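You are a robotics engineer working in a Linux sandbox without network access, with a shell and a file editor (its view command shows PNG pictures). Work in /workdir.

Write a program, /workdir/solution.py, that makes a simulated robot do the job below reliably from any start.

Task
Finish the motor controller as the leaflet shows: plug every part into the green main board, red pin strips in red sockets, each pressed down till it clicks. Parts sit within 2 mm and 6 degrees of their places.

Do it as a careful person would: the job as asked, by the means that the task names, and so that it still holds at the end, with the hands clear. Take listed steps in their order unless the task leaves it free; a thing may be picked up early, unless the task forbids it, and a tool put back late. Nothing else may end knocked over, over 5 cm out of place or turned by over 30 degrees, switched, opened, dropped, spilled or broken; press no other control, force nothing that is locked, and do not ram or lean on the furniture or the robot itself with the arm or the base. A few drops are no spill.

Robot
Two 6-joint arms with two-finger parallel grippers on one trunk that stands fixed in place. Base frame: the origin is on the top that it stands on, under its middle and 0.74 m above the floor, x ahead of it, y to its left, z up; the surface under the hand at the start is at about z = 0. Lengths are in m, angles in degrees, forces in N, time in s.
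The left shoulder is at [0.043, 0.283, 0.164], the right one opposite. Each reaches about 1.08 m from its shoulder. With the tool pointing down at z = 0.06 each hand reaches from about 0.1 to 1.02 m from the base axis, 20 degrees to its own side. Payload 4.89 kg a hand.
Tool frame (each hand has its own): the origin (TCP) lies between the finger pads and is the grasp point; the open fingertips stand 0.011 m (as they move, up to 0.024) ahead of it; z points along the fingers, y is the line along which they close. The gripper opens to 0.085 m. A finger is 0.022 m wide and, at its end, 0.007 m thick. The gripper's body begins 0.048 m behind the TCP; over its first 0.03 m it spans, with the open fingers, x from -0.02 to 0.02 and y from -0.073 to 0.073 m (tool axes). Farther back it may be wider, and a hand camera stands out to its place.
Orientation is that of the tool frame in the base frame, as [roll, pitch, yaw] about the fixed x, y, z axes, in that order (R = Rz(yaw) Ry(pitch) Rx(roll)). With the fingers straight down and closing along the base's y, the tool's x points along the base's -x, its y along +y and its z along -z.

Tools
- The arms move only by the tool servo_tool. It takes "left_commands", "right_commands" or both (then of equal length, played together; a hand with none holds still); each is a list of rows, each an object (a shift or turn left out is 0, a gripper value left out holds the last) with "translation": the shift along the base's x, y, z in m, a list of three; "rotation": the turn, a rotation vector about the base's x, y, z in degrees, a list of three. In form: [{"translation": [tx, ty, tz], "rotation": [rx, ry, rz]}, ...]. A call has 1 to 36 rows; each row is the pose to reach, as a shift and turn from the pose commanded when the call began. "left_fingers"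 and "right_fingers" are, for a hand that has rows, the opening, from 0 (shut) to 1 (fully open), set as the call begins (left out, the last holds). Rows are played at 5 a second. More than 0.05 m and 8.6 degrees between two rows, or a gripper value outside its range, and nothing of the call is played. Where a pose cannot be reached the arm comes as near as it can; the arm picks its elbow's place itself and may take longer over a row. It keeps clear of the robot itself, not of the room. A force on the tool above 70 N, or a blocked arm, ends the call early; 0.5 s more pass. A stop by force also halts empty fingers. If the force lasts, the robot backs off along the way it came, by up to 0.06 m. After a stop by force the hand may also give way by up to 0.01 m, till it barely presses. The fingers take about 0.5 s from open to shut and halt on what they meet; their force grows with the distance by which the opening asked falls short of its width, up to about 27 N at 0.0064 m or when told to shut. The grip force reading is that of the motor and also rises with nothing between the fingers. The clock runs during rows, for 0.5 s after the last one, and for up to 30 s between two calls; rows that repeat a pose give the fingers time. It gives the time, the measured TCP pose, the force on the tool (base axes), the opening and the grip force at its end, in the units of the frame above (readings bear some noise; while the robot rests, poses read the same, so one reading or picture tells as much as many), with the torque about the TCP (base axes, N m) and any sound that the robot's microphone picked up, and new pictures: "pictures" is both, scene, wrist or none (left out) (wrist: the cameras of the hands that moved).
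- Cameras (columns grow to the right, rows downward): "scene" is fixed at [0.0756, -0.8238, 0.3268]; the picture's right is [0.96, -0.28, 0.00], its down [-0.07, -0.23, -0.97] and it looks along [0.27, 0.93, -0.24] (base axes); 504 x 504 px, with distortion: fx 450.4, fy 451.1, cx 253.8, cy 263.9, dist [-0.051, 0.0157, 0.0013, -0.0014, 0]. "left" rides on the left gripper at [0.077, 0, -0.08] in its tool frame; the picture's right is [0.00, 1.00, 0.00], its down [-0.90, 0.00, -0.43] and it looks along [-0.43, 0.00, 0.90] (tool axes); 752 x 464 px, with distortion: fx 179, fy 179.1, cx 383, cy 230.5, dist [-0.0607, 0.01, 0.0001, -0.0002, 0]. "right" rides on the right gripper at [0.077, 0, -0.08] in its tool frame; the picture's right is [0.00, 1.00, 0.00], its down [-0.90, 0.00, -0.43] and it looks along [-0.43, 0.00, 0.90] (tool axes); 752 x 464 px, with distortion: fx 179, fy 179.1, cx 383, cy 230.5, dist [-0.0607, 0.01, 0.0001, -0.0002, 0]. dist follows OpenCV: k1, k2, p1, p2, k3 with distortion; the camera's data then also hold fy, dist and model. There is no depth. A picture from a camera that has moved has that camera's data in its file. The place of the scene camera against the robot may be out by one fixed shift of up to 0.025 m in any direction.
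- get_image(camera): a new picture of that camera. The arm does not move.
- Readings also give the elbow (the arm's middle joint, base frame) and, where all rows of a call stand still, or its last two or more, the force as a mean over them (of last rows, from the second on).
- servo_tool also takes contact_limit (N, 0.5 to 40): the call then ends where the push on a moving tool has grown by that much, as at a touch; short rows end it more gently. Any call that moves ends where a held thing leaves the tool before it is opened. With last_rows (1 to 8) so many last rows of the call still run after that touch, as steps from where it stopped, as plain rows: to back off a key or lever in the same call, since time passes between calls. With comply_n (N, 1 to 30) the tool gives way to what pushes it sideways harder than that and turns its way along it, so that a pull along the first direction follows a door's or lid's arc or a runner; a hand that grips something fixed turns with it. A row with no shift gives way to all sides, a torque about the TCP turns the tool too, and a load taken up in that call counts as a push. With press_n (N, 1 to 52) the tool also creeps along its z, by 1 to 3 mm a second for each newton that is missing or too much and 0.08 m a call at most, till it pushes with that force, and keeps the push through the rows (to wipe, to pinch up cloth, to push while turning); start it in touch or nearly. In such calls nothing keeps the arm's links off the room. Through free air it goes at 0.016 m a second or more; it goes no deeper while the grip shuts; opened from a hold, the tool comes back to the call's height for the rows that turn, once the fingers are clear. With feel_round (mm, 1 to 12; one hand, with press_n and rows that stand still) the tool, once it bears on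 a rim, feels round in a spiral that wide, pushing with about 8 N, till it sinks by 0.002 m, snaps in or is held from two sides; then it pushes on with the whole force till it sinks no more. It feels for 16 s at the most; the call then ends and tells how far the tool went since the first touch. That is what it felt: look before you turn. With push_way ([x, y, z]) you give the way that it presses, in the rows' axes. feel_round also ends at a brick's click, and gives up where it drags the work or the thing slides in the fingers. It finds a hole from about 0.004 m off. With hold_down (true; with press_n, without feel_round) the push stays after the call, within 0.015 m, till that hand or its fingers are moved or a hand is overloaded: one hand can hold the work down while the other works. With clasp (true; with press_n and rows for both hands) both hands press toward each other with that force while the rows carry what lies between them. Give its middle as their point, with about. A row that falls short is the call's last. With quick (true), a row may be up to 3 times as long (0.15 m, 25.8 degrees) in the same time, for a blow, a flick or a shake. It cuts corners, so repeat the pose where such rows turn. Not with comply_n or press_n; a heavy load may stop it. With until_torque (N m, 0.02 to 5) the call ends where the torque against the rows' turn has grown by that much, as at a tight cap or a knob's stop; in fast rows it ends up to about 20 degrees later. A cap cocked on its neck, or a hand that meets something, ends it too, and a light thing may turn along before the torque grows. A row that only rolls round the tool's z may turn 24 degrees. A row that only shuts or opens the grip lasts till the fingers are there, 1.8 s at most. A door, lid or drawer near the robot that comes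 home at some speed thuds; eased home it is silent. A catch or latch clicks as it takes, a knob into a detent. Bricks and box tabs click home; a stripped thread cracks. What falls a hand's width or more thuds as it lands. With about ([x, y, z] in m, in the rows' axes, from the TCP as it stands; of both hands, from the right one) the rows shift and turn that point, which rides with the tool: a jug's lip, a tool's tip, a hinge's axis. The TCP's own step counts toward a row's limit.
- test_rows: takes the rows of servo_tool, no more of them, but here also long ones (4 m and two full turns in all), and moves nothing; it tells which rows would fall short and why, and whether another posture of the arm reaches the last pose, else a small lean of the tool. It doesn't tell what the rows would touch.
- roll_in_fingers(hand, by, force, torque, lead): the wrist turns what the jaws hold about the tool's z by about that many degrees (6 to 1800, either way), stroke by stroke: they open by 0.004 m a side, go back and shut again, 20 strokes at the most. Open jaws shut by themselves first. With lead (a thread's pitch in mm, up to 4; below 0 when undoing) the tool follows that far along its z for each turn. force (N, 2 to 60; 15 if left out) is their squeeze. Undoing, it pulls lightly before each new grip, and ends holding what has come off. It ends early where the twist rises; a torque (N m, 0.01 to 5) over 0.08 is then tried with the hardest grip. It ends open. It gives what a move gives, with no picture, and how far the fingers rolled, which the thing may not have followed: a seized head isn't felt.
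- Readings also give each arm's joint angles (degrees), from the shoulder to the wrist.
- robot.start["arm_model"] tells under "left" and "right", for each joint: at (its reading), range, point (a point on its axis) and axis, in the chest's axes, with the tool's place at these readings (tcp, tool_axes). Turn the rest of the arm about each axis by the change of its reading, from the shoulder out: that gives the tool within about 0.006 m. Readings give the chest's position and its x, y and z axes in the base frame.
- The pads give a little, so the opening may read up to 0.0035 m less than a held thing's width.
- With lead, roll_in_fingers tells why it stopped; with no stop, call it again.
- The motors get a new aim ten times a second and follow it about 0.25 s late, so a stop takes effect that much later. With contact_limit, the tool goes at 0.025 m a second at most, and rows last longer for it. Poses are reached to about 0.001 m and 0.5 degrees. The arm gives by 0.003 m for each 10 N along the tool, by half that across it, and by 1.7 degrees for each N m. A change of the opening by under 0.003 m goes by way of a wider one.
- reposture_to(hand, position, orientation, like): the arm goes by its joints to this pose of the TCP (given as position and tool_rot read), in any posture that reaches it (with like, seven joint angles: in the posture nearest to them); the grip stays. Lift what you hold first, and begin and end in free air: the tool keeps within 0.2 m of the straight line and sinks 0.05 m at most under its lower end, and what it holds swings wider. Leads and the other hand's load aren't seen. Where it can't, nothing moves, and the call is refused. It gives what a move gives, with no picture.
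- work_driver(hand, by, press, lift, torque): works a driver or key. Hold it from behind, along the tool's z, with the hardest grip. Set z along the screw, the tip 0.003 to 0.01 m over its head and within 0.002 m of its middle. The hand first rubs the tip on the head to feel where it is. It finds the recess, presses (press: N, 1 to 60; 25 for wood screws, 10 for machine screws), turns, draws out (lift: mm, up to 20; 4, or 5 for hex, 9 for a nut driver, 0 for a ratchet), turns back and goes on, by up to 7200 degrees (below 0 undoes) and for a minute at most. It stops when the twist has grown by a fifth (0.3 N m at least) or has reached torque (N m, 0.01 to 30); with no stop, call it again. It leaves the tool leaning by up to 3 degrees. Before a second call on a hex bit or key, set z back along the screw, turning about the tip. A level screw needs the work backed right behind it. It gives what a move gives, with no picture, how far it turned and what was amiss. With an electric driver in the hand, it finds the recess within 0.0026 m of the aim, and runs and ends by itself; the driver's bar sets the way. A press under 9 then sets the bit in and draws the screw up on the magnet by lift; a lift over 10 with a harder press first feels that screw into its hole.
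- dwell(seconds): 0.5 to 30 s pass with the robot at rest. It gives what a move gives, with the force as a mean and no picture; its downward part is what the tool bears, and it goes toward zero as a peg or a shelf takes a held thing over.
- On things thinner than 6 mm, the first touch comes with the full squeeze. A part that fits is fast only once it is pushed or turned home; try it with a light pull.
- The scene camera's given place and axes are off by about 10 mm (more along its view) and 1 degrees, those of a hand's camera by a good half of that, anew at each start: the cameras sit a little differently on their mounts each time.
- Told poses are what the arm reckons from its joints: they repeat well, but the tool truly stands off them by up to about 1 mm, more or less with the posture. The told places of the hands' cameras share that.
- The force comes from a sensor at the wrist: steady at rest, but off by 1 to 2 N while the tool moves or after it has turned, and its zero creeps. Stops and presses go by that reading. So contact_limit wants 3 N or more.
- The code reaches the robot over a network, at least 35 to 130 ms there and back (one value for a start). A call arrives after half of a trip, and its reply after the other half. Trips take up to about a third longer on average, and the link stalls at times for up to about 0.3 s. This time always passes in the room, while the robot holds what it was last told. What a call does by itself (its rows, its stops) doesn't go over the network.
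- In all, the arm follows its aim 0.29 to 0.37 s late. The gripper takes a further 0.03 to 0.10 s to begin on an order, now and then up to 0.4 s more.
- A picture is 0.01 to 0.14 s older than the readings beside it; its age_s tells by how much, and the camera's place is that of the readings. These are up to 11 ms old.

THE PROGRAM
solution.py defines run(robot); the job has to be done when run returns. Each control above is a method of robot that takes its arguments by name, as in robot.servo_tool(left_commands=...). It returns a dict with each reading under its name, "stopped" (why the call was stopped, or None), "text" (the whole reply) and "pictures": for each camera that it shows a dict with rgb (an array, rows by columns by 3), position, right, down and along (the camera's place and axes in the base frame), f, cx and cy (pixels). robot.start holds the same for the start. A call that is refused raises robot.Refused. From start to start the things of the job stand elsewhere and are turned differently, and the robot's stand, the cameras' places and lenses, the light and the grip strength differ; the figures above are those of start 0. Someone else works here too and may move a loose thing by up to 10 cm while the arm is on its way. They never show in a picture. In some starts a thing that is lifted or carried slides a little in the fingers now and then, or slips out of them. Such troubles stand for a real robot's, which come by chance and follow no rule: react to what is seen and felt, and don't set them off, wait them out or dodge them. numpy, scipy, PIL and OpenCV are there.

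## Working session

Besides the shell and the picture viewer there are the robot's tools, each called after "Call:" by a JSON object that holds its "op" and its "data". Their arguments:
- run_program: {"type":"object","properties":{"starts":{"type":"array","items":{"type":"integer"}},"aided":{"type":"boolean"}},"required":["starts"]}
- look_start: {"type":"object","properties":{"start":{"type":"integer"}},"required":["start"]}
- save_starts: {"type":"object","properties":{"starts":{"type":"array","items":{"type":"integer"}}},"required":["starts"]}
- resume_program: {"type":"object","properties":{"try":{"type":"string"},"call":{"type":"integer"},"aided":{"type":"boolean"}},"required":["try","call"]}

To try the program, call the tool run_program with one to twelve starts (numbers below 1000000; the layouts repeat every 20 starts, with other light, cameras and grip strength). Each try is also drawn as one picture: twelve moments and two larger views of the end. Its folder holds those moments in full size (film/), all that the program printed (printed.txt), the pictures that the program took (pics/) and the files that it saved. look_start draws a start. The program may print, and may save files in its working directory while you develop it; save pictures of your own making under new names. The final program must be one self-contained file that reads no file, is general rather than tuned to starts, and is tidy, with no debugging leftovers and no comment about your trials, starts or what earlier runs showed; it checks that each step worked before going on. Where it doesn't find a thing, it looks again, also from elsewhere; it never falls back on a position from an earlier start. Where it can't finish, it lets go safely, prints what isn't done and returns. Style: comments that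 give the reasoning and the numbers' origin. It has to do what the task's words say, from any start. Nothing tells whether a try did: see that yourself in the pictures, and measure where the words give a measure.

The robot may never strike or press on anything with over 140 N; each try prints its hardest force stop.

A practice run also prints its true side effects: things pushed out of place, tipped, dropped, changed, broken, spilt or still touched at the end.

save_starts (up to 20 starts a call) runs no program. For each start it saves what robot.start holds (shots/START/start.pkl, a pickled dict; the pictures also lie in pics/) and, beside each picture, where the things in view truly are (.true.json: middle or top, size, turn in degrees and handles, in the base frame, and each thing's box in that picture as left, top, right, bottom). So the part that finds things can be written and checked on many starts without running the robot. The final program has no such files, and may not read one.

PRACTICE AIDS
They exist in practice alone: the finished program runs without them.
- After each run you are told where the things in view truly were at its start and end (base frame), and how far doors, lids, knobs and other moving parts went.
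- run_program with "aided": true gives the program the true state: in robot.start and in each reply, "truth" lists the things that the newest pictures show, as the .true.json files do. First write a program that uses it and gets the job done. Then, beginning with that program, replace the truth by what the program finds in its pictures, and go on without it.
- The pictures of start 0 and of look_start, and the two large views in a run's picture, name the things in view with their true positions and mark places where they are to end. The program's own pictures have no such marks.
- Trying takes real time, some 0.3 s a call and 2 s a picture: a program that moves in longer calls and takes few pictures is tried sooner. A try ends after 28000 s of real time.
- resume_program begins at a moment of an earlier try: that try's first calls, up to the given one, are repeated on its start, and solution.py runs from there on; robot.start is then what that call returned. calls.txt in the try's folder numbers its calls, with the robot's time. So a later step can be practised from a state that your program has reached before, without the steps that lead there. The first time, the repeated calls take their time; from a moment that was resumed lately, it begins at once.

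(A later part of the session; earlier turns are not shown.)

View /workdir/runs/002_start1/pics/000_scene.png

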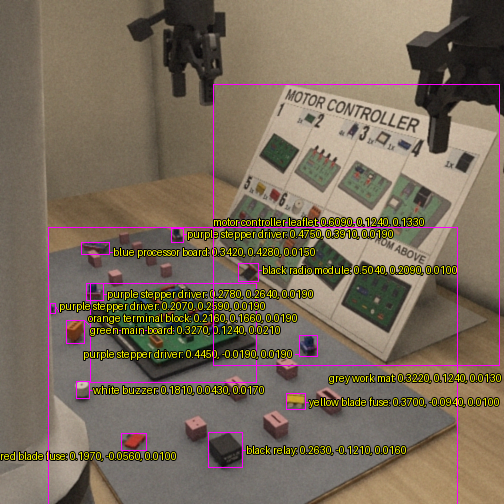

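```bash
cd /workdir; cat > /tmp/a.py <<'E'
import json,glob,pickle
for s in range(20):
    th={}
    for c in ('scene','left','right'):
        for t in json.load(open(f'shots/{s}/pics/000_{c}.true.json'))['things']:
            th[(t['name'],tuple(t['centre']))]=t
    d=pickle.load(open(f'shots/{s}/start.pkl','rb'))
    print('start',s,len(th),d['left_position'],d['right_position'],d['chest position'],[ (c,p['rgb'].shape,p['f']) for c,p in d['pictures'].items()], d['pictures']['scene']['position'])
    for k,t in sorted(th.items()):
        print('   ',{a:b for a,b in t.items() if a!='box'}.values().__repr__()[12:])
E
python3 /tmp/a.py
```

```text
start 0 14 [0.563, 0.2218, 0.2483] [0.5722, -0.2392, 0.2896] [0.0, 0.0, 0.1641] [('scene', (504, 504, 3), 450.4), ('right', (464, 752, 3), 179.0), ('left', (464, 752, 3), 179.0)] [ 0.0756 -0.8238  0.3268]
    ['black radio module', [0.474, 0.11, 0.015], [0.025, 0.024, 0.013], 95.0, 0, [0.008, 0.021]])
    ['black relay', [0.396, 0.078, 0.016], [0.023, 0.016, 0.031], -180.0, 90, [0.008, 0.024]])
    ['blue processor board', [0.46, 0.015, 0.015], [0.046, 0.018, 0.014], 55.0, 0, [0.008, 0.022]])
    ['green main board', [0.213, -0.005, 0.021], [0.2, 0.144, 0.025], 88.0, 0, [0.008, 0.033]])
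    ['grey work mat', [0.321, -0.034, 0.013], [0.68, 0.34, 0.026], -89.0, 0, [0.0, 0.027]])
    ['motor controller leaflet', [0.62, -0.02, 0.133], [0.42, 0.193, 0.265], -90.0, 0, [0.0, 0.265]])
    ['orange terminal block', [0.207, -0.314, 0.019], [0.021, 0.013, 0.022], -76.0, 0, [0.008, 0.03]])
    ['purple stepper driver', [0.218, 0.193, 0.019], [0.015, 0.02, 0.021], -19.0, 0, [0.008, 0.029]])
    ['purple stepper driver', [0.23, 0.122, 0.019], [0.015, 0.02, 0.021], 49.0, 0, [0.008, 0.029]])
    ['purple stepper driver', [0.429, -0.139, 0.019], [0.015, 0.02, 0.021], -72.0, 0, [0.008, 0.029]])
    ['purple stepper driver', [0.46, 0.251, 0.019], [0.015, 0.02, 0.021], 95.0, 0, [0.008, 0.029]])
    ['red blade fuse', [0.334, -0.159, 0.01], [0.019, 0.005, 0.019], -4.0, 86, [0.007, 0.014]])
    ['white buzzer', [0.327, -0.235, 0.017], [0.014, 0.014, 0.017], 93.0, 0, [0.008, 0.025]])
    ['yellow blade fuse', [0.314, -0.339, 0.01], [0.019, 0.005, 0.019], 71.0, 86, [0.007, 0.014]])
start 1 14 [0.4987, 0.3569, 0.2622] [0.541, -0.1503, 0.2732] [0.0001, -0.0, 0.1641] [('scene', (504, 504, 3), 639.2), ('right', (464, 752, 3), 179.0), ('left', (464, 752, 3), 179.0)] [ 0.0296 -0.5511  0.4507]
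    ['black radio module', [0.504, 0.209, 0.01], [0.025, 0.024, 0.013], -180.0, 149, [-0.002, 0.022]])
    ['black relay', [0.263, -0.121, 0.016], [0.023, 0.016, 0.031], 179.0, 90, [0.008, 0.024]])
    ['blue processor board', [0.342, 0.428, 0.015], [0.046, 0.018, 0.014], 127.0, 0, [0.008, 0.022]])
    ['green main board', [0.327, 0.124, 0.021], [0.2, 0.144, 0.025], -89.0, 0, [0.008, 0.033]])
    ['grey work mat', [0.322, 0.124, 0.013], [0.68, 0.34, 0.026], -89.0, 0, [0.0, 0.027]])
    ['motor controller leaflet', [0.609, 0.124, 0.133], [0.42, 0.193, 0.265], -90.0, 0, [0.0, 0.265]])
    ['orange terminal block', [0.216, 0.166, 0.019], [0.021, 0.013, 0.022], -139.0, 0, [0.008, 0.03]])
    ['purple stepper driver', [0.207, 0.259, 0.019], [0.015, 0.02, 0.021], 10.0, 0, [0.008, 0.029]])
    ['purple stepper driver', [0.278, 0.264, 0.019], [0.015, 0.02, 0.021], 55.0, 0, [0.008, 0.029]])
    ['purple stepper driver', [0.445, -0.019, 0.019], [0.015, 0.02, 0.021], 166.0, 0, [0.008, 0.029]])
    ['purple stepper driver', [0.475, 0.391, 0.019], [0.015, 0.02, 0.021], -8.0, 0, [0.008, 0.029]])
    ['red blade fuse', [0.197, -0.056, 0.01], [0.019, 0.005, 0.019], 32.0, 86, [0.007, 0.014]])
    ['white buzzer', [0.181, 0.043, 0.017], [0.014, 0.014, 0.017], -42.0, 0, [0.008, 0.025]])
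    ['yellow blade fuse', [0.37, -0.094, 0.01], [0.019, 0.005, 0.019], 138.0, 86, [0.007, 0.014]])
start 2 13 [0.5987, 0.268, 0.3452] [0.5683, -0.2904, 0.3481] [-0.0, -0.0001, 0.1639] [('scene', (504, 504, 3), 550.7), ('right', (464, 752, 3), 179.0), ('left', (464, 752, 3), 179.0)] [ 0.0939 -0.2401  1.0145]
    ['black radio module', [0.287, 0.239, 0.015], [0.025, 0.024, 0.013], 109.0, 0, [0.008, 0.021]])
    ['black relay', [0.338, 0.132, 0.024], [0.023, 0.016, 0.031], -18.0, 0, [0.008, 0.039]])
    ['blue processor board', [0.389, 0.359, 0.011], [0.046, 0.018, 0.014], -96.0, 14, [-0.001, 0.024]])
    ['green main board', [0.323, -0.002, 0.021], [0.2, 0.144, 0.025], -88.0, 0, [0.008, 0.033]])
    ['motor controller leaflet', [0.614, -0.014, 0.133], [0.42, 0.193, 0.265], -90.0, 0, [0.0, 0.265]])
    ['orange terminal block', [0.486, -0.125, 0.019], [0.021, 0.013, 0.022], -163.0, 0, [0.008, 0.03]])
    ['purple stepper driver', [0.178, -0.017, 0.019], [0.015, 0.02, 0.021], -99.0, 0, [0.008, 0.029]])
    ['purple stepper driver', [0.228, -0.094, 0.019], [0.015, 0.02, 0.021], -93.0, 0, [0.008, 0.029]])
    ['purple stepper driver', [0.287, 0.133, 0.019], [0.015, 0.02, 0.021], -140.0, 0, [0.008, 0.029]])
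    ['purple stepper driver', [0.351, 0.279, 0.019], [0.015, 0.02, 0.021], -77.0, 0, [0.008, 0.029]])
    ['red blade fuse', [0.426, 0.109, 0.01], [0.019, 0.005, 0.019], 21.0, 86, [0.007, 0.014]])
    ['white buzzer', [0.418, -0.03, 0.017], [0.014, 0.014, 0.017], -8.0, 0, [0.008, 0.025]])
    ['yellow blade fuse', [0.326, -0.208, 0.01], [0.019, 0.005, 0.019], 71.0, 86, [0.007, 0.014]])
start 3 14 [0.6236, 0.3246, 0.2607] [0.5243, -0.1989, 0.2981] [-0.0, -0.0001, 0.1638] [('scene', (504, 504, 3), 436.9), ('right', (464, 752, 3), 179.0), ('left', (464, 752, 3), 179.0)] [ 0.1241 -0.7336  0.5195]
    ['black radio module', [0.485, 0.232, 0.015], [0.025, 0.024, 0.013], 118.0, 0, [0.008, 0.021]])
    ['black relay', [0.214, 0.07, 0.024], [0.023, 0.016, 0.031], 113.0, 0, [0.008, 0.039]])
    ['blue processor board', [0.251, 0.234, 0.015], [0.046, 0.018, 0.014], 93.0, 0, [0.008, 0.022]])
    ['green main board', [0.331, 0.01, 0.021], [0.2, 0.144, 0.025], -88.0, 0, [0.008, 0.033]])
    ['grey work mat', [0.326, 0.01, 0.013], [0.68, 0.34, 0.026], -88.0, 0, [0.0, 0.027]])
    ['motor controller leaflet', [0.62, 0.03, 0.133], [0.42, 0.193, 0.265], -90.0, 0, [0.0, 0.265]])
    ['orange terminal block', [0.353, -0.223, 0.019], [0.021, 0.013, 0.022], -32.0, 0, [0.008, 0.03]])
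    ['purple stepper driver', [0.197, -0.035, 0.019], [0.015, 0.02, 0.021], 49.0, 0, [0.008, 0.029]])
    ['purple stepper driver', [0.334, 0.14, 0.019], [0.015, 0.02, 0.021], 66.0, 0, [0.008, 0.029]])
    ['purple stepper driver', [0.369, 0.301, 0.019], [0.015, 0.02, 0.021], -79.0, 0, [0.008, 0.029]])
    ['purple stepper driver', [0.436, 0.18, 0.019], [0.015, 0.02, 0.021], 85.0, 0, [0.008, 0.029]])
    ['red blade fuse', [0.222, -0.143, 0.01], [0.019, 0.005, 0.019], 119.0, 86, [0.007, 0.014]])
    ['white buzzer', [0.443, -0.137, 0.017], [0.014, 0.014, 0.017], -137.0, 0, [0.008, 0.025]])
    ['yellow blade fuse', [0.185, -0.128, 0.01], [0.019, 0.005, 0.019], -130.0, 86, [0.007, 0.014]])
start 4 14 [0.5591, 0.365, 0.3224] [0.5244, -0.1989, 0.2667] [0.0001, 0.0001, 0.1639] [('scene', (504, 504, 3), 500.7), ('right', (464, 752, 3), 179.0), ('left', (464, 752, 3), 179.0)] [ 0.0797 -0.0704  0.9932]
    ['black radio module', [0.214, 0.147, 0.015], [0.025, 0.024, 0.013], -155.0, 0, [0.008, 0.021]])
    ['black relay', [0.425, -0.235, 0.024], [0.023, 0.016, 0.031], 15.0, 0, [0.008, 0.039]])
    ['blue processor board', [0.406, 0.405, 0.015], [0.046, 0.018, 0.014], 40.0, 0, [0.008, 0.022]])
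    ['green main board', [0.334, 0.072, 0.021], [0.2, 0.144, 0.025], -91.0, 0, [0.008, 0.033]])
    ['grey work mat', [0.329, 0.072, 0.013], [0.68, 0.34, 0.026], -91.0, 0, [0.0, 0.027]])
    ['motor controller leaflet', [0.62, 0.08, 0.133], [0.42, 0.193, 0.265], -90.0, 0, [0.0, 0.265]])
    ['orange terminal block', [0.314, -0.244, 0.019], [0.021, 0.013, 0.022], -54.0, 0, [0.008, 0.03]])
    ['purple stepper driver', [0.318, 0.276, 0.019], [0.015, 0.02, 0.021], -47.0, 0, [0.008, 0.029]])
    ['purple stepper driver', [0.437, 0.105, 0.019], [0.015, 0.02, 0.021], 73.0, 0, [0.008, 0.029]])
    ['purple stepper driver', [0.467, 0.192, 0.019], [0.015, 0.02, 0.021], -143.0, 0, [0.008, 0.029]])
    ['purple stepper driver', [0.496, 0.075, 0.019], [0.015, 0.02, 0.021], 70.0, 0, [0.008, 0.029]])
    ['red blade fuse', [0.263, -0.068, 0.01], [0.019, 0.005, 0.019], 148.0, 86, [0.007, 0.014]])
    ['white buzzer', [0.203, 0.024, 0.017], [0.014, 0.014, 0.017], 160.0, 0, [0.008, 0.025]])
    ['yellow blade fuse', [0.447, -0.154, 0.01], [0.019, 0.005, 0.019], 12.0, 86, [0.007, 0.014]])
start 5 14 [0.5366, 0.3199, 0.2871] [0.5856, -0.2619, 0.326] [-0.0001, 0.0001, 0.1641] [('scene', (504, 504, 3), 627.8), ('right', (464, 752, 3), 179.0), ('left', (464, 752, 3), 179.0)] [ 0.0744 -0.7577  0.3657]
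    ['black radio module', [0.334, 0.22, 0.015], [0.025, 0.024, 0.013], 142.0, 0, [0.008, 0.021]])
    ['black relay', [0.552, 0.027, 0.012], [0.023, 0.016, 0.031], -34.0, 90, [0.0, 0.023]])
    ['blue processor board', [0.31, 0.281, 0.015], [0.046, 0.018, 0.014], 11.0, 0, [0.008, 0.022]])
    ['green main board', [0.372, 0.021, 0.021], [0.2, 0.144, 0.025], -91.0, 0, [0.008, 0.033]])
    ['grey work mat', [0.367, 0.021, 0.013], [0.68, 0.34, 0.026], -91.0, 0, [0.0, 0.027]])
    ['motor controller leaflet', [0.67, 0.041, 0.133], [0.42, 0.193, 0.265], -90.0, 0, [0.0, 0.265]])
    ['orange terminal block', [0.494, -0.163, 0.019], [0.021, 0.013, 0.022], 75.0, 0, [0.008, 0.03]])
    ['purple stepper driver', [0.272, -0.042, 0.019], [0.015, 0.02, 0.021], -154.0, 0, [0.008, 0.029]])
    ['purple stepper driver', [0.468, 0.223, 0.019], [0.015, 0.02, 0.021], -147.0, 0, [0.008, 0.029]])
    ['purple stepper driver', [0.477, 0.267, 0.019], [0.015, 0.02, 0.021], -168.0, 0, [0.008, 0.029]])
    ['purple stepper driver', [0.502, 0.162, 0.019], [0.015, 0.02, 0.021], -52.0, 0, [0.008, 0.029]])
    ['red blade fuse', [0.327, -0.244, 0.01], [0.019, 0.005, 0.019], -60.0, 86, [0.007, 0.014]])
    ['white buzzer', [0.479, -0.227, 0.017], [0.014, 0.014, 0.017], -85.0, 0, [0.008, 0.025]])
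    ['yellow blade fuse', [0.43, -0.141, 0.029], [0.019, 0.005, 0.019], -30.0, 2, [0.019, 0.038]])
start 6 14 [0.5484, 0.119, 0.3517] [0.6461, -0.3052, 0.2961] [-0.0002, 0.0002, 0.164] [('scene', (504, 504, 3), 510.3), ('right', (464, 752, 3), 179.0), ('left', (464, 752, 3), 179.0)] [-0.0255  0.0234  1.0073]
    ['black radio module', [0.366, 0.167, 0.015], [0.025, 0.024, 0.013], 17.0, 0, [0.008, 0.021]])
    ['black relay', [0.174, -0.253, 0.024], [0.023, 0.016, 0.031], 53.0, 0, [0.008, 0.039]])
    ['blue processor board', [0.275, 0.207, 0.015], [0.046, 0.018, 0.014], -16.0, 0, [0.008, 0.022]])
    ['green main board', [0.337, -0.03, 0.021], [0.2, 0.144, 0.025], -89.0, 0, [0.008, 0.033]])
    ['grey work mat', [0.332, -0.03, 0.013], [0.68, 0.34, 0.026], -89.0, 0, [0.0, 0.027]])
    ['motor controller leaflet', [0.62, -0.02, 0.133], [0.42, 0.193, 0.265], -90.0, 0, [0.0, 0.265]])
    ['orange terminal block', [0.251, -0.321, 0.019], [0.021, 0.013, 0.022], 73.0, 0, [0.008, 0.03]])
    ['purple stepper driver', [0.361, 0.346, 0.01], [0.015, 0.02, 0.021], 26.0, 109, [-0.003, 0.023]])
    ['purple stepper driver', [0.424, 0.307, 0.019], [0.015, 0.02, 0.021], 79.0, 0, [0.008, 0.029]])
    ['purple stepper driver', [0.449, 0.051, 0.019], [0.015, 0.02, 0.021], 23.0, 0, [0.008, 0.029]])
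    ['purple stepper driver', [0.453, -0.117, 0.019], [0.015, 0.02, 0.021], 66.0, 0, [0.008, 0.029]])
    ['red blade fuse', [0.215, -0.041, 0.01], [0.019, 0.005, 0.019], -117.0, 86, [0.007, 0.014]])
    ['white buzzer', [0.318, -0.329, 0.017], [0.014, 0.014, 0.017], 97.0, 0, [0.008, 0.025]])
    ['yellow blade fuse', [0.224, -0.2, 0.01], [0.019, 0.005, 0.019], -29.0, 86, [0.007, 0.014]])
start 7 13 [0.6653, 0.3516, 0.2775] [0.5943, -0.2163, 0.3545] [0.0001, 0.0, 0.1639] [('scene', (504, 504, 3), 440.8), ('right', (464, 752, 3), 179.0), ('left', (464, 752, 3), 179.0)] [ 0.0347 -0.2909  0.8729]
    ['black radio module', [0.487, 0.058, 0.015], [0.025, 0.024, 0.013], 64.0, 0, [0.008, 0.021]])
    ['black relay', [0.481, 0.177, 0.024], [0.023, 0.016, 0.031], 135.0, 0, [0.008, 0.039]])
    ['blue processor board', [0.25, 0.227, 0.015], [0.046, 0.018, 0.014], -112.0, 0, [0.008, 0.022]])
    ['green main board', [0.283, 0.09, 0.021], [0.2, 0.144, 0.025], -171.0, 0, [0.008, 0.033]])
    ['motor controller leaflet', [0.67, 0.13, 0.133], [0.42, 0.193, 0.265], -90.0, 0, [0.0, 0.265]])
    ['orange terminal block', [0.422, -0.147, 0.019], [0.021, 0.013, 0.022], -3.0, 0, [0.008, 0.03]])
    ['purple stepper driver', [0.296, 0.277, 0.019], [0.015, 0.02, 0.021], -67.0, 0, [0.008, 0.029]])
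    ['purple stepper driver', [0.418, 0.199, 0.019], [0.015, 0.02, 0.021], 134.0, 0, [0.008, 0.029]])
    ['purple stepper driver', [0.442, 0.036, 0.019], [0.015, 0.02, 0.021], 34.0, 0, [0.008, 0.029]])
    ['purple stepper driver', [0.523, 0.446, 0.019], [0.015, 0.02, 0.021], -154.0, 0, [0.008, 0.029]])
    ['red blade fuse', [0.458, -0.185, 0.01], [0.019, 0.005, 0.019], -120.0, 86, [0.007, 0.014]])
    ['white buzzer', [0.332, -0.036, 0.017], [0.014, 0.014, 0.017], -8.0, 0, [0.008, 0.025]])
    ['yellow blade fuse', [0.49, -0.116, 0.01], [0.019, 0.005, 0.019], -165.0, 86, [0.007, 0.014]])
start 8 14 [0.5674, 0.3379, 0.2554] [0.5483, -0.1184, 0.325] [-0.0001, 0.0001, 0.164] [('scene', (504, 504, 3), 657.2), ('right', (464, 752, 3), 179.0), ('left', (464, 752, 3), 179.0)] [ 0.0789 -0.7474  0.4535]
    ['black radio module', [0.367, 0.25, 0.018], [0.025, 0.024, 0.013], 43.0, 26, [0.007, 0.029]])
    ['black relay', [0.293, -0.228, 0.024], [0.023, 0.016, 0.031], -48.0, 0, [0.008, 0.039]])
    ['blue processor board', [0.565, 0.366, 0.009], [0.046, 0.018, 0.014], 120.0, 87, [0.0, 0.018]])
    ['green main board', [0.321, -0.001, 0.021], [0.2, 0.144, 0.025], -162.0, 0, [0.008, 0.033]])
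    ['grey work mat', [0.373, 0.03, 0.013], [0.68, 0.34, 0.026], -90.0, 0, [0.0, 0.027]])
    ['motor controller leaflet', [0.658, 0.05, 0.133], [0.42, 0.193, 0.265], -90.0, 0, [0.0, 0.265]])
    ['orange terminal block', [0.285, -0.124, 0.019], [0.021, 0.013, 0.022], -38.0, 0, [0.008, 0.03]])
    ['purple stepper driver', [0.378, 0.343, 0.019], [0.015, 0.02, 0.021], 62.0, 0, [0.008, 0.029]])
    ['purple stepper driver', [0.474, 0.077, 0.019], [0.015, 0.02, 0.021], 19.0, 0, [0.008, 0.029]])
    ['purple stepper driver', [0.48, 0.354, 0.019], [0.015, 0.02, 0.021], -165.0, 0, [0.008, 0.029]])
    ['purple stepper driver', [0.517, 0.173, 0.019], [0.015, 0.02, 0.021], 6.0, 0, [0.008, 0.029]])
    ['red blade fuse', [0.508, -0.26, 0.01], [0.019, 0.005, 0.019], -44.0, 86, [0.007, 0.014]])
    ['white buzzer', [0.228, -0.232, 0.017], [0.014, 0.014, 0.017], 57.0, 0, [0.008, 0.025]])
    ['yellow blade fuse', [0.221, -0.146, 0.01], [0.019, 0.005, 0.019], 8.0, 86, [0.007, 0.014]])
start 9 14 [0.5462, 0.1289, 0.3461] [0.5422, -0.2728, 0.2641] [-0.0002, -0.0, 0.1641] [('scene', (504, 504, 3), 654.5), ('right', (464, 752, 3), 179.0), ('left', (464, 752, 3), 179.0)] [-0.0757  0.3003  1.299 ]
    ['black radio module', [0.175, -0.164, 0.007], [0.025, 0.024, 0.013], 158.0, 180, [0.0, 0.013]])
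    ['black relay', [0.285, 0.032, 0.024], [0.023, 0.016, 0.031], -105.0, 0, [0.008, 0.039]])
    ['blue processor board', [0.404, 0.107, 0.015], [0.046, 0.018, 0.014], -60.0, 0, [0.008, 0.022]])
    ['green main board', [0.413, -0.072, 0.021], [0.2, 0.144, 0.025], -111.0, 0, [0.008, 0.033]])
    ['grey work mat', [0.375, -0.07, 0.013], [0.68, 0.34, 0.026], -90.0, 0, [0.0, 0.027]])
    ['motor controller leaflet', [0.661, -0.05, 0.133], [0.42, 0.193, 0.265], -90.0, 0, [0.0, 0.265]])
    ['orange terminal block', [0.207, -0.236, 0.019], [0.021, 0.013, 0.022], 58.0, 0, [0.008, 0.03]])
< truncated lines 142-156 >
...0.0, 0, [0.008, 0.03]])
    ['purple stepper driver', [0.237, 0.212, 0.019], [0.015, 0.02, 0.021], 138.0, 0, [0.008, 0.029]])
    ['purple stepper driver', [0.296, 0.353, 0.019], [0.015, 0.02, 0.021], -82.0, 0, [0.008, 0.029]])
    ['purple stepper driver', [0.309, 0.242, 0.019], [0.015, 0.02, 0.021], 111.0, 0, [0.008, 0.029]])
    ['purple stepper driver', [0.411, 0.204, 0.019], [0.015, 0.02, 0.021], -87.0, 0, [0.008, 0.029]])
    ['red blade fuse', [0.166, -0.212, 0.01], [0.019, 0.005, 0.019], -127.0, 86, [0.007, 0.014]])
    ['white buzzer', [0.214, -0.142, 0.017], [0.014, 0.014, 0.017], -109.0, 0, [0.008, 0.025]])
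    ['yellow blade fuse', [0.343, -0.162, 0.01], [0.019, 0.005, 0.019], -17.0, 86, [0.007, 0.014]])
start 11 14 [0.5058, 0.2441, 0.2593] [0.5269, -0.1921, 0.3376] [-0.0002, 0.0, 0.1639] [('scene', (504, 504, 3), 551.0), ('right', (464, 752, 3), 179.0), ('left', (464, 752, 3), 179.0)] [0.0767 0.0641 1.0243]
    ['black radio module', [0.149, -0.014, 0.015], [0.025, 0.024, 0.013], -115.0, 0, [0.008, 0.021]])
    ['black relay', [0.462, 0.213, 0.024], [0.023, 0.016, 0.031], 78.0, 0, [0.008, 0.039]])
    ['blue processor board', [0.405, 0.23, 0.015], [0.046, 0.018, 0.014], 10.0, 0, [0.008, 0.022]])
    ['green main board', [0.325, 0.061, 0.021], [0.2, 0.144, 0.025], -81.0, 0, [0.008, 0.033]])
    ['grey work mat', [0.314, 0.101, 0.013], [0.68, 0.34, 0.026], -91.0, 0, [0.0, 0.027]])
    ['motor controller leaflet', [0.609, 0.194, 0.133], [0.42, 0.193, 0.265], -91.0, 0, [0.0, 0.265]])
    ['orange terminal block', [0.423, -0.231, 0.019], [0.021, 0.013, 0.022], 89.0, 0, [0.008, 0.03]])
    ['purple stepper driver', [0.23, 0.294, 0.019], [0.015, 0.02, 0.021], 7.0, 0, [0.008, 0.029]])
    ['purple stepper driver', [0.294, 0.276, 0.019], [0.015, 0.02, 0.021], -42.0, 0, [0.008, 0.029]])
    ['purple stepper driver', [0.433, 0.376, 0.019], [0.015, 0.02, 0.021], -179.0, 0, [0.008, 0.029]])
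    ['purple stepper driver', [0.478, 0.134, 0.019], [0.015, 0.02, 0.021], 131.0, 0, [0.008, 0.029]])
    ['red blade fuse', [0.32, -0.176, 0.01], [0.019, 0.005, 0.019], -168.0, 86, [0.007, 0.014]])
    ['white buzzer', [0.39, -0.187, 0.017], [0.014, 0.014, 0.017], 87.0, 0, [0.008, 0.025]])
    ['yellow blade fuse', [0.225, -0.169, 0.01], [0.019, 0.005, 0.019], 25.0, 86, [0.007, 0.014]])
start 12 14 [0.5139, 0.2252, 0.3503] [0.5329, -0.1747, 0.2927] [-0.0001, 0.0001, 0.164] [('scene', (504, 504, 3), 535.4), ('right', (464, 752, 3), 179.0), ('left', (464, 752, 3), 179.0)] [-0.0131 -0.01    0.9446]
    ['black radio module', [0.419, 0.147, 0.015], [0.025, 0.024, 0.013], 95.0, 0, [0.008, 0.021]])
    ['black relay', [0.358, -0.314, 0.024], [0.023, 0.016, 0.031], 124.0, 0, [0.008, 0.039]])
    ['blue processor board', [0.419, 0.305, 0.015], [0.046, 0.018, 0.014], -59.0, 0, [0.008, 0.022]])
    ['green main board', [0.316, -0.033, 0.021], [0.2, 0.144, 0.025], 95.0, 0, [0.008, 0.033]])
    ['grey work mat', [0.311, 0.001, 0.013], [0.68, 0.34, 0.026], -86.0, 0, [0.0, 0.027]])
    ['motor controller leaflet', [0.62, -0.02, 0.133], [0.42, 0.193, 0.265], -90.0, 0, [0.0, 0.265]])
    ['orange terminal block', [0.413, 0.013, 0.019], [0.021, 0.013, 0.022], -124.0, 0, [0.008, 0.03]])
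    ['purple stepper driver', [0.184, 0.168, 0.019], [0.015, 0.02, 0.021], 164.0, 0, [0.008, 0.029]])
    ['purple stepper driver', [0.234, 0.202, 0.019], [0.015, 0.02, 0.021], 130.0, 0, [0.008, 0.029]])
    ['purple stepper driver', [0.446, -0.058, 0.019], [0.015, 0.02, 0.021], 140.0, 0, [0.008, 0.029]])
    ['purple stepper driver', [0.475, 0.033, 0.019], [0.015, 0.02, 0.021], -18.0, 0, [0.008, 0.029]])
    ['red blade fuse', [0.255, 0.141, 0.01], [0.019, 0.005, 0.019], 65.0, 86, [0.007, 0.014]])
    ['white buzzer', [0.261, -0.291, 0.017], [0.014, 0.014, 0.017], 37.0, 0, [0.008, 0.025]])
    ['yellow blade fuse', [0.404, -0.197, 0.01], [0.019, 0.005, 0.019], 167.0, 86, [0.007, 0.014]])
start 13 13 [0.5733, 0.2097, 0.3137] [0.6457, -0.3477, 0.279] [0.0001, -0.0, 0.1639] [('scene', (504, 504, 3), 582.1), ('right', (464, 752, 3), 179.0), ('left', (464, 752, 3), 179.0)] [-0.1079 -1.072   0.6722]
    ['black radio module', [0.519, 0.218, 0.015], [0.025, 0.024, 0.013], -116.0, 0, [0.008, 0.021]])
    ['black relay', [0.487, 0.07, 0.024], [0.023, 0.016, 0.031], 40.0, 0, [0.008, 0.039]])
    ['blue processor board', [0.461, 0.011, 0.015], [0.046, 0.018, 0.014], 18.0, 0, [0.008, 0.022]])
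    ['green main board', [0.238, -0.088, 0.021], [0.2, 0.144, 0.025], -123.0, 0, [0.008, 0.033]])
    ['motor controller leaflet', [0.669, -0.021, 0.133], [0.42, 0.193, 0.265], -90.0, 0, [0.0, 0.265]])
    ['orange terminal block', [0.337, -0.31, 0.019], [0.021, 0.013, 0.022], 73.0, 0, [0.008, 0.03]])
    ['purple stepper driver', [0.297, 0.219, 0.019], [0.015, 0.02, 0.021], 83.0, 0, [0.008, 0.029]])
    ['purple stepper driver', [0.409, 0.289, 0.011], [0.015, 0.02, 0.021], 0.0, 0, [0.0, 0.021]])
    ['purple stepper driver', [0.433, 0.192, 0.019], [0.015, 0.02, 0.021], -17.0, 0, [0.008, 0.029]])
    ['purple stepper driver', [0.519, -0.043, 0.019], [0.015, 0.02, 0.021], 94.0, 0, [0.008, 0.029]])
    ['red blade fuse', [0.256, -0.322, 0.01], [0.019, 0.005, 0.019], -30.0, 86, [0.007, 0.014]])
    ['white buzzer', [0.504, -0.093, 0.017], [0.014, 0.014, 0.017], 38.0, 0, [0.008, 0.025]])
    ['yellow blade fuse', [0.53, -0.159, 0.01], [0.019, 0.005, 0.019], -44.0, 86, [0.007, 0.014]])
start 14 14 [0.6355, 0.1951, 0.2862] [0.5607, -0.2857, 0.3319] [-0.0001, 0.0, 0.1641] [('scene', (504, 504, 3), 657.2), ('right', (464, 752, 3), 179.0), ('left', (464, 752, 3), 179.0)] [-0.0046 -0.1273  1.3337]
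    ['black radio module', [0.414, -0.119, 0.015], [0.025, 0.024, 0.013], 103.0, 0, [0.008, 0.021]])
    ['black relay', [0.278, -0.23, 0.024], [0.023, 0.016, 0.031], 66.0, 0, [0.008, 0.039]])
    ['blue processor board', [0.428, 0.206, 0.015], [0.046, 0.018, 0.014], 35.0, 0, [0.008, 0.022]])
    ['green main board', [0.25, 0.0, 0.02], [0.2, 0.144, 0.025], 89.0, 1, [0.007, 0.033]])
    ['grey work mat', [0.375, 0.03, 0.013], [0.68, 0.34, 0.026], -90.0, 0, [0.0, 0.027]])
    ['motor controller leaflet', [0.67, 0.03, 0.133], [0.42, 0.193, 0.265], -90.0, 0, [0.0, 0.265]])
    ['orange terminal block', [0.487, 0.019, 0.019], [0.021, 0.013, 0.022], 68.0, 0, [0.008, 0.03]])
    ['purple stepper driver', [0.25, 0.143, 0.019], [0.015, 0.02, 0.021], -40.0, 0, [0.008, 0.029]])
    ['purple stepper driver', [0.338, 0.283, 0.019], [0.015, 0.02, 0.021], 33.0, 0, [0.008, 0.029]])
    ['purple stepper driver', [0.361, 0.04, 0.019], [0.015, 0.02, 0.021], -9.0, 0, [0.008, 0.029]])
    ['purple stepper driver', [0.417, 0.388, 0.011], [0.015, 0.02, 0.021], -29.0, 0, [0.0, 0.021]])
    ['red blade fuse', [0.52, 0.061, 0.01], [0.019, 0.005, 0.019], -17.0, 86, [0.007, 0.014]])
    ['white buzzer', [0.261, -0.193, 0.017], [0.014, 0.014, 0.017], 178.0, 0, [0.008, 0.025]])
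    ['yellow blade fuse', [0.513, -0.169, 0.01], [0.019, 0.005, 0.019], -91.0, 86, [0.007, 0.014]])
start 15 14 [0.4138, 0.4742, 0.2636] [0.4751, 0.0144, 0.2971] [0.0001, -0.0, 0.164] [('scene', (504, 504, 3), 515.2), ('right', (464, 752, 3), 179.0), ('left', (464, 752, 3), 179.0)] [ 0.0543 -0.2937  0.8124]
    ['black radio module', [0.385, 0.485, 0.007], [0.025, 0.024, 0.013], 175.0, 0, [0.0, 0.013]])
    ['black relay', [0.206, -0.048, 0.024], [0.023, 0.016, 0.031], -131.0, 0, [0.008, 0.039]])
    ['blue processor board', [0.47, 0.295, 0.015], [0.046, 0.018, 0.014], -102.0, 0, [0.008, 0.022]])
    ['green main board', [0.33, 0.13, 0.021], [0.2, 0.144, 0.025], -90.0, 0, [0.008, 0.033]])
    ['grey work mat', [0.325, 0.13, 0.013], [0.68, 0.34, 0.026], -90.0, 0, [0.0, 0.027]])
    ['motor controller leaflet', [0.616, 0.08, 0.133], [0.42, 0.193, 0.265], -88.0, 0, [0.0, 0.265]])
    ['orange terminal block', [0.368, -0.006, 0.019], [0.021, 0.013, 0.022], -179.0, 0, [0.008, 0.03]])
    ['purple stepper driver', [0.18, 0.022, 0.019], [0.015, 0.02, 0.021], -123.0, 0, [0.008, 0.029]])
    ['purple stepper driver', [0.275, 0.283, 0.019], [0.015, 0.02, 0.021], -160.0, 0, [0.008, 0.029]])
    ['purple stepper driver', [0.431, 0.122, 0.019], [0.015, 0.02, 0.021], 27.0, 0, [0.008, 0.029]])
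    ['purple stepper driver', [0.477, 0.382, 0.019], [0.015, 0.02, 0.021], 172.0, 0, [0.008, 0.029]])
    ['red blade fuse', [0.425, -0.164, 0.01], [0.019, 0.005, 0.019], 20.0, 86, [0.007, 0.014]])
    ['white buzzer', [0.3, 0.006, 0.017], [0.014, 0.014, 0.017], -180.0, 0, [0.008, 0.025]])
    ['yellow blade fuse', [0.439, -0.133, 0.01], [0.019, 0.005, 0.019], -14.0, 86, [0.007, 0.014]])
start 16 14 [0.543, 0.1404, 0.3154] [0.5811, -0.284, 0.2801] [0.0, 0.0002, 0.164] [('scene', (504, 504, 3), 651.1), ('right', (464, 752, 3), 179.0), ('left', (464, 752, 3), 179.0)] [0.0855 0.7401 0.7017]
    ['black radio module', [0.424, -0.049, 0.015], [0.025, 0.024, 0.013], -51.0, 0, [0.008, 0.021]])
    ['black relay', [0.369, -0.253, 0.024], [0.023, 0.016, 0.031], 6.0, 0, [0.008, 0.039]])
    ['blue processor board', [0.32, 0.287, 0.015], [0.046, 0.018, 0.014], 58.0, 0, [0.008, 0.022]])
    ['green main board', [0.252, 0.068, 0.021], [0.2, 0.144, 0.025], -94.0, 0, [0.008, 0.033]])
    ['grey work mat', [0.375, 0.08, 0.013], [0.68, 0.34, 0.026], -90.0, 0, [0.0, 0.027]])
    ['motor controller leaflet', [0.665, 0.101, 0.133], [0.42, 0.193, 0.265], -88.0, 0, [0.0, 0.265]])
    ['orange terminal block', [0.387, -0.016, 0.019], [0.021, 0.013, 0.022], -89.0, 0, [0.008, 0.03]])
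    ['purple stepper driver', [0.354, 0.404, 0.019], [0.015, 0.02, 0.021], 107.0, 0, [0.008, 0.029]])
    ['purple stepper driver', [0.4, 0.022, 0.019], [0.015, 0.02, 0.021], -54.0, 0, [0.008, 0.029]])
    ['purple stepper driver', [0.473, 0.108, 0.019], [0.015, 0.02, 0.021], 56.0, 0, [0.008, 0.029]])
    ['purple stepper driver', [0.532, 0.306, 0.019], [0.015, 0.02, 0.021], 149.0, 0, [0.008, 0.029]])
    ['red blade fuse', [0.434, 0.051, 0.01], [0.019, 0.005, 0.019], 80.0, 86, [0.007, 0.014]])
    ['white buzzer', [0.37, 0.06, 0.017], [0.014, 0.014, 0.017], 46.0, 0, [0.008, 0.025]])
    ['yellow blade fuse', [0.491, -0.216, 0.01], [0.019, 0.005, 0.019], 41.0, 86, [0.007, 0.014]])
start 17 14 [0.5458, 0.1304, 0.2561] [0.5988, -0.351, 0.2499] [0.0, -0.0001, 0.164] [('scene', (504, 504, 3), 616.2), ('right', (464, 752, 3), 179.0), ('left', (464, 752, 3), 179.0)] [-0.0481 -1.0955  0.607 ]
    ['black radio module', [0.273, 0.158, 0.015], [0.025, 0.024, 0.013], 94.0, 0, [0.008, 0.021]])
    ['black relay', [0.252, -0.27, 0.024], [0.023, 0.016, 0.031], -57.0, 0, [0.008, 0.039]])
    ['blue processor board', [0.462, 0.121, 0.027], [0.046, 0.018, 0.014], 18.0, 6, [0.019, 0.035]])
    ['green main board', [0.385, -0.082, 0.021], [0.2, 0.144, 0.025], -89.0, 0, [0.008, 0.033]])
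    ['grey work mat', [0.38, -0.082, 0.013], [0.68, 0.34, 0.026], -89.0, 0, [0.0, 0.027]])
    ['motor controller leaflet', [0.67, -0.07, 0.133], [0.42, 0.193, 0.265], -90.0, 0, [0.0, 0.265]])
    ['orange terminal block', [0.24, -0.352, 0.019], [0.021, 0.013, 0.022], -33.0, 0, [0.008, 0.03]])
    ['purple stepper driver', [0.492, 0.23, 0.019], [0.015, 0.02, 0.021], -26.0, 0, [0.008, 0.029]])
    ['purple stepper driver', [0.51, 0.024, 0.019], [0.015, 0.02, 0.021], 154.0, 0, [0.008, 0.029]])
    ['purple stepper driver', [0.523, 0.119, 0.019], [0.015, 0.02, 0.021], 58.0, 0, [0.008, 0.029]])
    ['purple stepper driver', [0.538, -0.033, 0.019], [0.015, 0.02, 0.021], -122.0, 0, [0.008, 0.029]])
    ['red blade fuse', [0.491, -0.166, 0.01], [0.019, 0.005, 0.019], 138.0, 86, [0.007, 0.014]])
    ['white buzzer', [0.272, -0.216, 0.017], [0.014, 0.014, 0.017], 12.0, 0, [0.008, 0.025]])
    ['yellow blade fuse', [0.274, -0.169, 0.01], [0.019, 0.005, 0.019], 126.0, 86, [0.007, 0.014]])
start 18 14 [0.5083, 0.2379, 0.2749] [0.5995, -0.2208, 0.3271] [-0.0001, 0.0001, 0.1641] [('scene', (504, 504, 3), 490.2), ('right', (464, 752, 3), 179.0), ('left', (464, 752, 3), 179.0)] [0.0395 0.0915 0.9753]
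    ['black radio module', [0.475, 0.208, 0.015], [0.025, 0.024, 0.013], 116.0, 0, [0.008, 0.021]])
    ['black relay', [0.314, -0.478, 0.012], [0.023, 0.016, 0.031], -35.0, 90, [0.0, 0.023]])
    ['blue processor board', [0.401, -0.059, 0.015], [0.046, 0.018, 0.014], 136.0, 0, [0.008, 0.022]])
    ['green main board', [0.237, -0.145, 0.021], [0.2, 0.144, 0.025], 132.0, 0, [0.008, 0.033]])
    ['grey work mat', [0.325, -0.12, 0.013], [0.68, 0.34, 0.026], -90.0, 0, [0.0, 0.027]])
    ['motor controller leaflet', [0.613, -0.096, 0.133], [0.42, 0.193, 0.265], -92.0, 0, [0.0, 0.265]])
    ['orange terminal block', [0.427, -0.167, 0.019], [0.021, 0.013, 0.022], -145.0, 0, [0.008, 0.03]])
    ['purple stepper driver', [0.323, 0.01, 0.019], [0.015, 0.02, 0.021], -90.0, 0, [0.008, 0.029]])
    ['purple stepper driver', [0.421, 0.207, 0.019], [0.015, 0.02, 0.021], 65.0, 0, [0.008, 0.029]])
    ['purple stepper driver', [0.438, 0.266, 0.011], [0.015, 0.02, 0.021], 70.0, 0, [0.0, 0.021]])
    ['purple stepper driver', [0.441, 0.067, 0.019], [0.015, 0.02, 0.021], -110.0, 0, [0.008, 0.029]])
    ['red blade fuse', [0.462, -0.42, 0.01], [0.019, 0.005, 0.019], -177.0, 86, [0.007, 0.014]])
    ['white buzzer', [0.419, -0.113, 0.017], [0.014, 0.014, 0.017], -48.0, 0, [0.008, 0.025]])
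    ['yellow blade fuse', [0.476, -0.126, 0.01], [0.019, 0.005, 0.019], -151.0, 86, [0.007, 0.014]])
start 19 14 [0.5332, 0.4011, 0.2871] [0.5456, -0.1282, 0.3088] [0.0, -0.0, 0.1639] [('scene', (504, 504, 3), 576.9), ('right', (464, 752, 3), 179.0), ('left', (464, 752, 3), 179.0)] [-0.0013 -0.0114  0.9338]
    ['black radio module', [0.483, 0.14, 0.015], [0.025, 0.024, 0.013], 58.0, 0, [0.008, 0.021]])
    ['black relay', [0.166, -0.014, 0.024], [0.023, 0.016, 0.031], 117.0, 0, [0.008, 0.039]])
    ['blue processor board', [0.356, 0.448, 0.007], [0.046, 0.018, 0.014], -16.0, 0, [0.0, 0.014]])
    ['green main board', [0.33, 0.08, 0.021], [0.2, 0.144, 0.025], -90.0, 0, [0.008, 0.033]])
    ['grey work mat', [0.325, 0.08, 0.013], [0.68, 0.34, 0.026], -90.0, 0, [0.0, 0.027]])
    ['motor controller leaflet', [0.62, 0.08, 0.133], [0.42, 0.193, 0.265], -90.0, 0, [0.0, 0.265]])
    ['orange terminal block', [0.478, -0.134, 0.019], [0.021, 0.013, 0.022], -121.0, 0, [0.008, 0.03]])
    ['purple stepper driver', [0.202, 0.09, 0.019], [0.015, 0.02, 0.021], 52.0, 0, [0.008, 0.029]])
    ['purple stepper driver', [0.253, 0.225, 0.019], [0.015, 0.02, 0.021], 88.0, 0, [0.008, 0.029]])
    ['purple stepper driver', [0.35, 0.408, 0.019], [0.015, 0.02, 0.021], 15.0, 0, [0.008, 0.029]])
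    ['purple stepper driver', [0.443, -0.113, 0.019], [0.015, 0.02, 0.021], -12.0, 0, [0.008, 0.029]])
    ['red blade fuse', [0.271, -0.218, 0.01], [0.019, 0.005, 0.019], 94.0, 86, [0.007, 0.014]])
    ['white buzzer', [0.297, -0.175, 0.017], [0.014, 0.014, 0.017], 159.0, 0, [0.008, 0.025]])
    ['yellow blade fuse', [0.481, -0.019, 0.01], [0.019, 0.005, 0.019], -118.0, 86, [0.007, 0.014]])
```

```bash
mkdir -p /workdir/dev; cd /workdir; cat > solution.py <<'E'
import numpy as np, pickle, os, sys
from scipy.spatial.transform import Rotation as Rot
def rpy(r): return Rot.from_euler('xyz', r, degrees=True).as_matrix()
DOWN=np.diag([-1.,1,-1])
def Rz(a): return Rot.from_euler('z',a,degrees=True).as_matrix()
def Ry(a): return Rot.from_euler('y',a,degrees=True).as_matrix()
class A:
    def __init__(s,robot,h):
        s.r=robot;s.h=h;s.p=np.array(robot.start[h+'_position']);s.R=rpy(robot.start[h+'_tool_rot'])
    def go(s,p,R,**k):
        p=np.array(p,float);d=p-s.p;rv=Rot.from_matrix(R@s.R.T).as_rotvec(degrees=True)
        n=max(1,int(np.ceil(max(np.linalg.norm(d)/.04,np.linalg.norm(rv)/8))))
        rows=[dict(translation=(d*i/n).tolist(),rotation=(rv*i/n).tolist()) for i in list(range(1,n+1))+[n]]
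        o=s.r.servo_tool(**{s.h+'_commands':rows},**k);s.p=p;s.R=R
        print(o['text']);return o
def run(robot):
    print(os.getcwd(),os.listdir('.'),[a for a in dir(robot) if a[0]!='_'])
    L=A(robot,'left');R=A(robot,'right')
    out=[]
    R.go([.45,-.45,.3],DOWN)
    L.go([.4,.22,.25],DOWN)
    for p,Rm in [([.36,-.02,.25],DOWN),([.46,-.02,.13],Ry(-30)@DOWN),([.51,-.12,.11],Ry(-20)@DOWN),([.51,.08,.11],Ry(-20)@DOWN),([.55,.08,.19],Ry(-20)@DOWN),([.55,-.12,.19],Ry(-20)@DOWN),([.3,0,.15],DOWN),([.26,0,.06],DOWN),([.26,0.05,.06],DOWN),([.26,-0.05,.06],DOWN),([.27,0.16,.05],DOWN),([.36,-0.2,.05],DOWN),([.27,-0.31,.05],DOWN),([.46,0.07,.06],DOWN)]:
        o=L.go(p,Rm,pictures='wrist');out.append(o)
    print(out[-1].keys(), out[-1].get('truth'))
    pickle.dump(out,open('out.pkl','wb'))
E
```

```text
(no output)
```

Call:
{"op": "run_program", "data": {"starts": [0], "aided": true}}

```text
start 0: the program ran to its end; ended at 32 s after 16 calls; force stops 0; side effects: none; picture: runs/003_start0/film.png
truly, at the start (base frame, m): green main board middle [0.213, -0.005, 0.021], turned 88.0 degrees; purple stepper driver middle [0.218, 0.193, 0.019], turned -19.0 degrees; purple stepper driver middle [0.23, 0.122, 0.019], turned 49.0 degrees; purple stepper driver middle [0.46, 0.251, 0.019], turned 95.0 degrees; purple stepper driver middle [0.429, -0.139, 0.019], turned -72.0 degrees; blue processor board middle [0.46, 0.015, 0.015], turned 55.0 degrees; black radio module middle [0.474, 0.11, 0.015], turned 95.0 degrees; black relay middle [0.396, 0.078, 0.016], turned -180.0 degrees; red blade fuse middle [0.334, -0.159, 0.01], turned -4.0 degrees; yellow blade fuse middle [0.314, -0.339, 0.01], turned 71.0 degrees; orange terminal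 block middle [0.207, -0.314, 0.019], turned -76.0 degrees; white buzzer middle [0.327, -0.235, 0.017], turned 93.0 degrees; motor controller leaflet middle [0.62, -0.02, 0.133], turned -90.0 degrees; grey work mat middle [0.321, -0.034, 0.013], turned -89.0 degrees
truly, at the end (base frame, m): green main board middle [0.213, -0.005, 0.021], turned 88.0 degrees; purple stepper driver middle [0.218, 0.193, 0.019], turned -19.0 degrees; purple stepper driver middle [0.23, 0.122, 0.019], turned 49.0 degrees; purple stepper driver middle [0.46, 0.251, 0.019], turned 95.0 degrees; purple stepper driver middle [0.429, -0.139, 0.019], turned -72.0 degrees; blue processor board middle [0.46, 0.015, 0.015], turned 55.0 degrees; black radio module middle [0.474, 0.11, 0.015], turned 95.0 degrees; black relay middle [0.396, 0.078, 0.016], turned -180.0 degrees; red blade fuse middle [0.334, -0.159, 0.01], turned -4.0 degrees; yellow blade fuse middle [0.314, -0.339, 0.01], turned 71.0 degrees; orange terminal block middle [0.207, -0.314, 0.019], turned -76.0 degrees; white buzzer middle [0.327, -0.235, 0.017], turned 93.0 degrees; motor controller leaflet middle [0.62, -0.02, 0.133], turned -90.0 degrees; grey work mat middle [0.321, -0.034, 0.013], turned -89.0 degrees
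text', 'time', 'left_position', 'left_tool_rot', 'left_force', 'left_ft_torque', 'left_opening', 'left_gripper_force', 'left_joint angles', 'left_elbow', 'right_position', 'right_tool_rot', 'right_force', 'right_ft_torque', 'right_opening', 'right_gripper_force', 'right_joint angles', 'right_elbow', "left joints allow a turn about the tool's z of", 'chest position', 'chest axes', 'truth', 'pictures']) [{'name': 'green main board', 'centre': [0.213, -0.005, 0.021], 'size': [0.2, 0.144, 0.025], 'yaw': 88.0, 'tilt': 0, 'foot_top_z': [0.008, 0.033]}, {'name': 'purple stepper driver', 'centre': [0.218, 0.193, 0.019], 'size': [0.015, 0.02, 0.021], 'yaw': -19.0, 'tilt': 0, 'foot_top_z': [0.008, 0.029]}, {'name': 'purple stepper driver', 'centre': [0.23, 0.122, 0.019], 'size': [0.015, 0.02, 0.021], 'yaw': 49.0, 'tilt': 0, 'foot_top_z': [0.008, 0.029]}, {'name': 'purple stepper driver', 'centre': [0.46, 0.251, 0.019], 'size': [0.015, 0.02, 0.021], 'yaw': 95.0, 'tilt': 0, 'foot_top_z': [0.008, 0.029]}, {'name': 'purple stepper driver', 'centre': [0.429, -0.139, 0.019], 'size': [0.015, 0.02, 0.021], 'yaw': -72.0, 'tilt': 0, 'foot_top_z': [0.008, 0.029]}, {'name': 'blue processor board', 'centre': [0.46, 0.015, 0.015], 'size': [0.046, 0.018, 0.014], 'yaw': 55.0, 'tilt': 0, 'foot_top_z': [0.008, 0.022]}, {'name': 'black radio module', 'centre': [0.474, 0.11, 0.015], 'size': [0.025, 0.024, 0.013], 'yaw': 95.0, 'tilt': 0, 'foot_top_z': [0.008, 0.021]}, {'name': 'black relay', 'centre': [0.396, 0.078, 0.016], 'size': [0.023, 0.016, 0.031], 'yaw': -180.0, 'tilt': 90, 'foot_top_z': [0.008, 0.024]}, {'name': 'red blade fuse', 'centre': [0.334, -0.159, 0.01], 'size': [0.019, 0.005, 0.019], 'yaw': -4.0, 'tilt': 86, 'foot_top_z': [0.007, 0.014]}, {'name': 'yellow blade fuse', 'centre': [0.314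, -0.339, 0.01], 'size': [0.019, 0.005, 0.019], 'yaw': 71.0, 'tilt': 86, 'foot_top_z': [0.007, 0.014]}, {'name': 'orange terminal block', 'centre': [0.207, -0.314, 0.019], 'size': [0.021, 0.013, 0.022], 'yaw': -76.0, 'tilt': 0, 'foot_top_z': [0.008, 0.03]}, {'name': 'white buzzer', 'centre': [0.327, -0.235, 0.017], 'size': [0.014, 0.014, 0.017], 'yaw': 93.0, 'tilt': 0, 'foot_top_z': [0.008, 0.025]}, {'name': 'motor controller leaflet', 'centre': [0.62, -0.02, 0.133], 'size': [0.42, 0.193, 0.265], 'yaw': -90.0, 'tilt': 0, 'foot_top_z': [0.0, 0.265]}, {'name': 'grey work mat', 'centre': [0.321, -0.034, 0.013], 'size': [0.68, 0.34, 0.026], 'yaw': -89.0, 'tilt': 0, 'foot_top_z': [0.0, 0.027]}]
```

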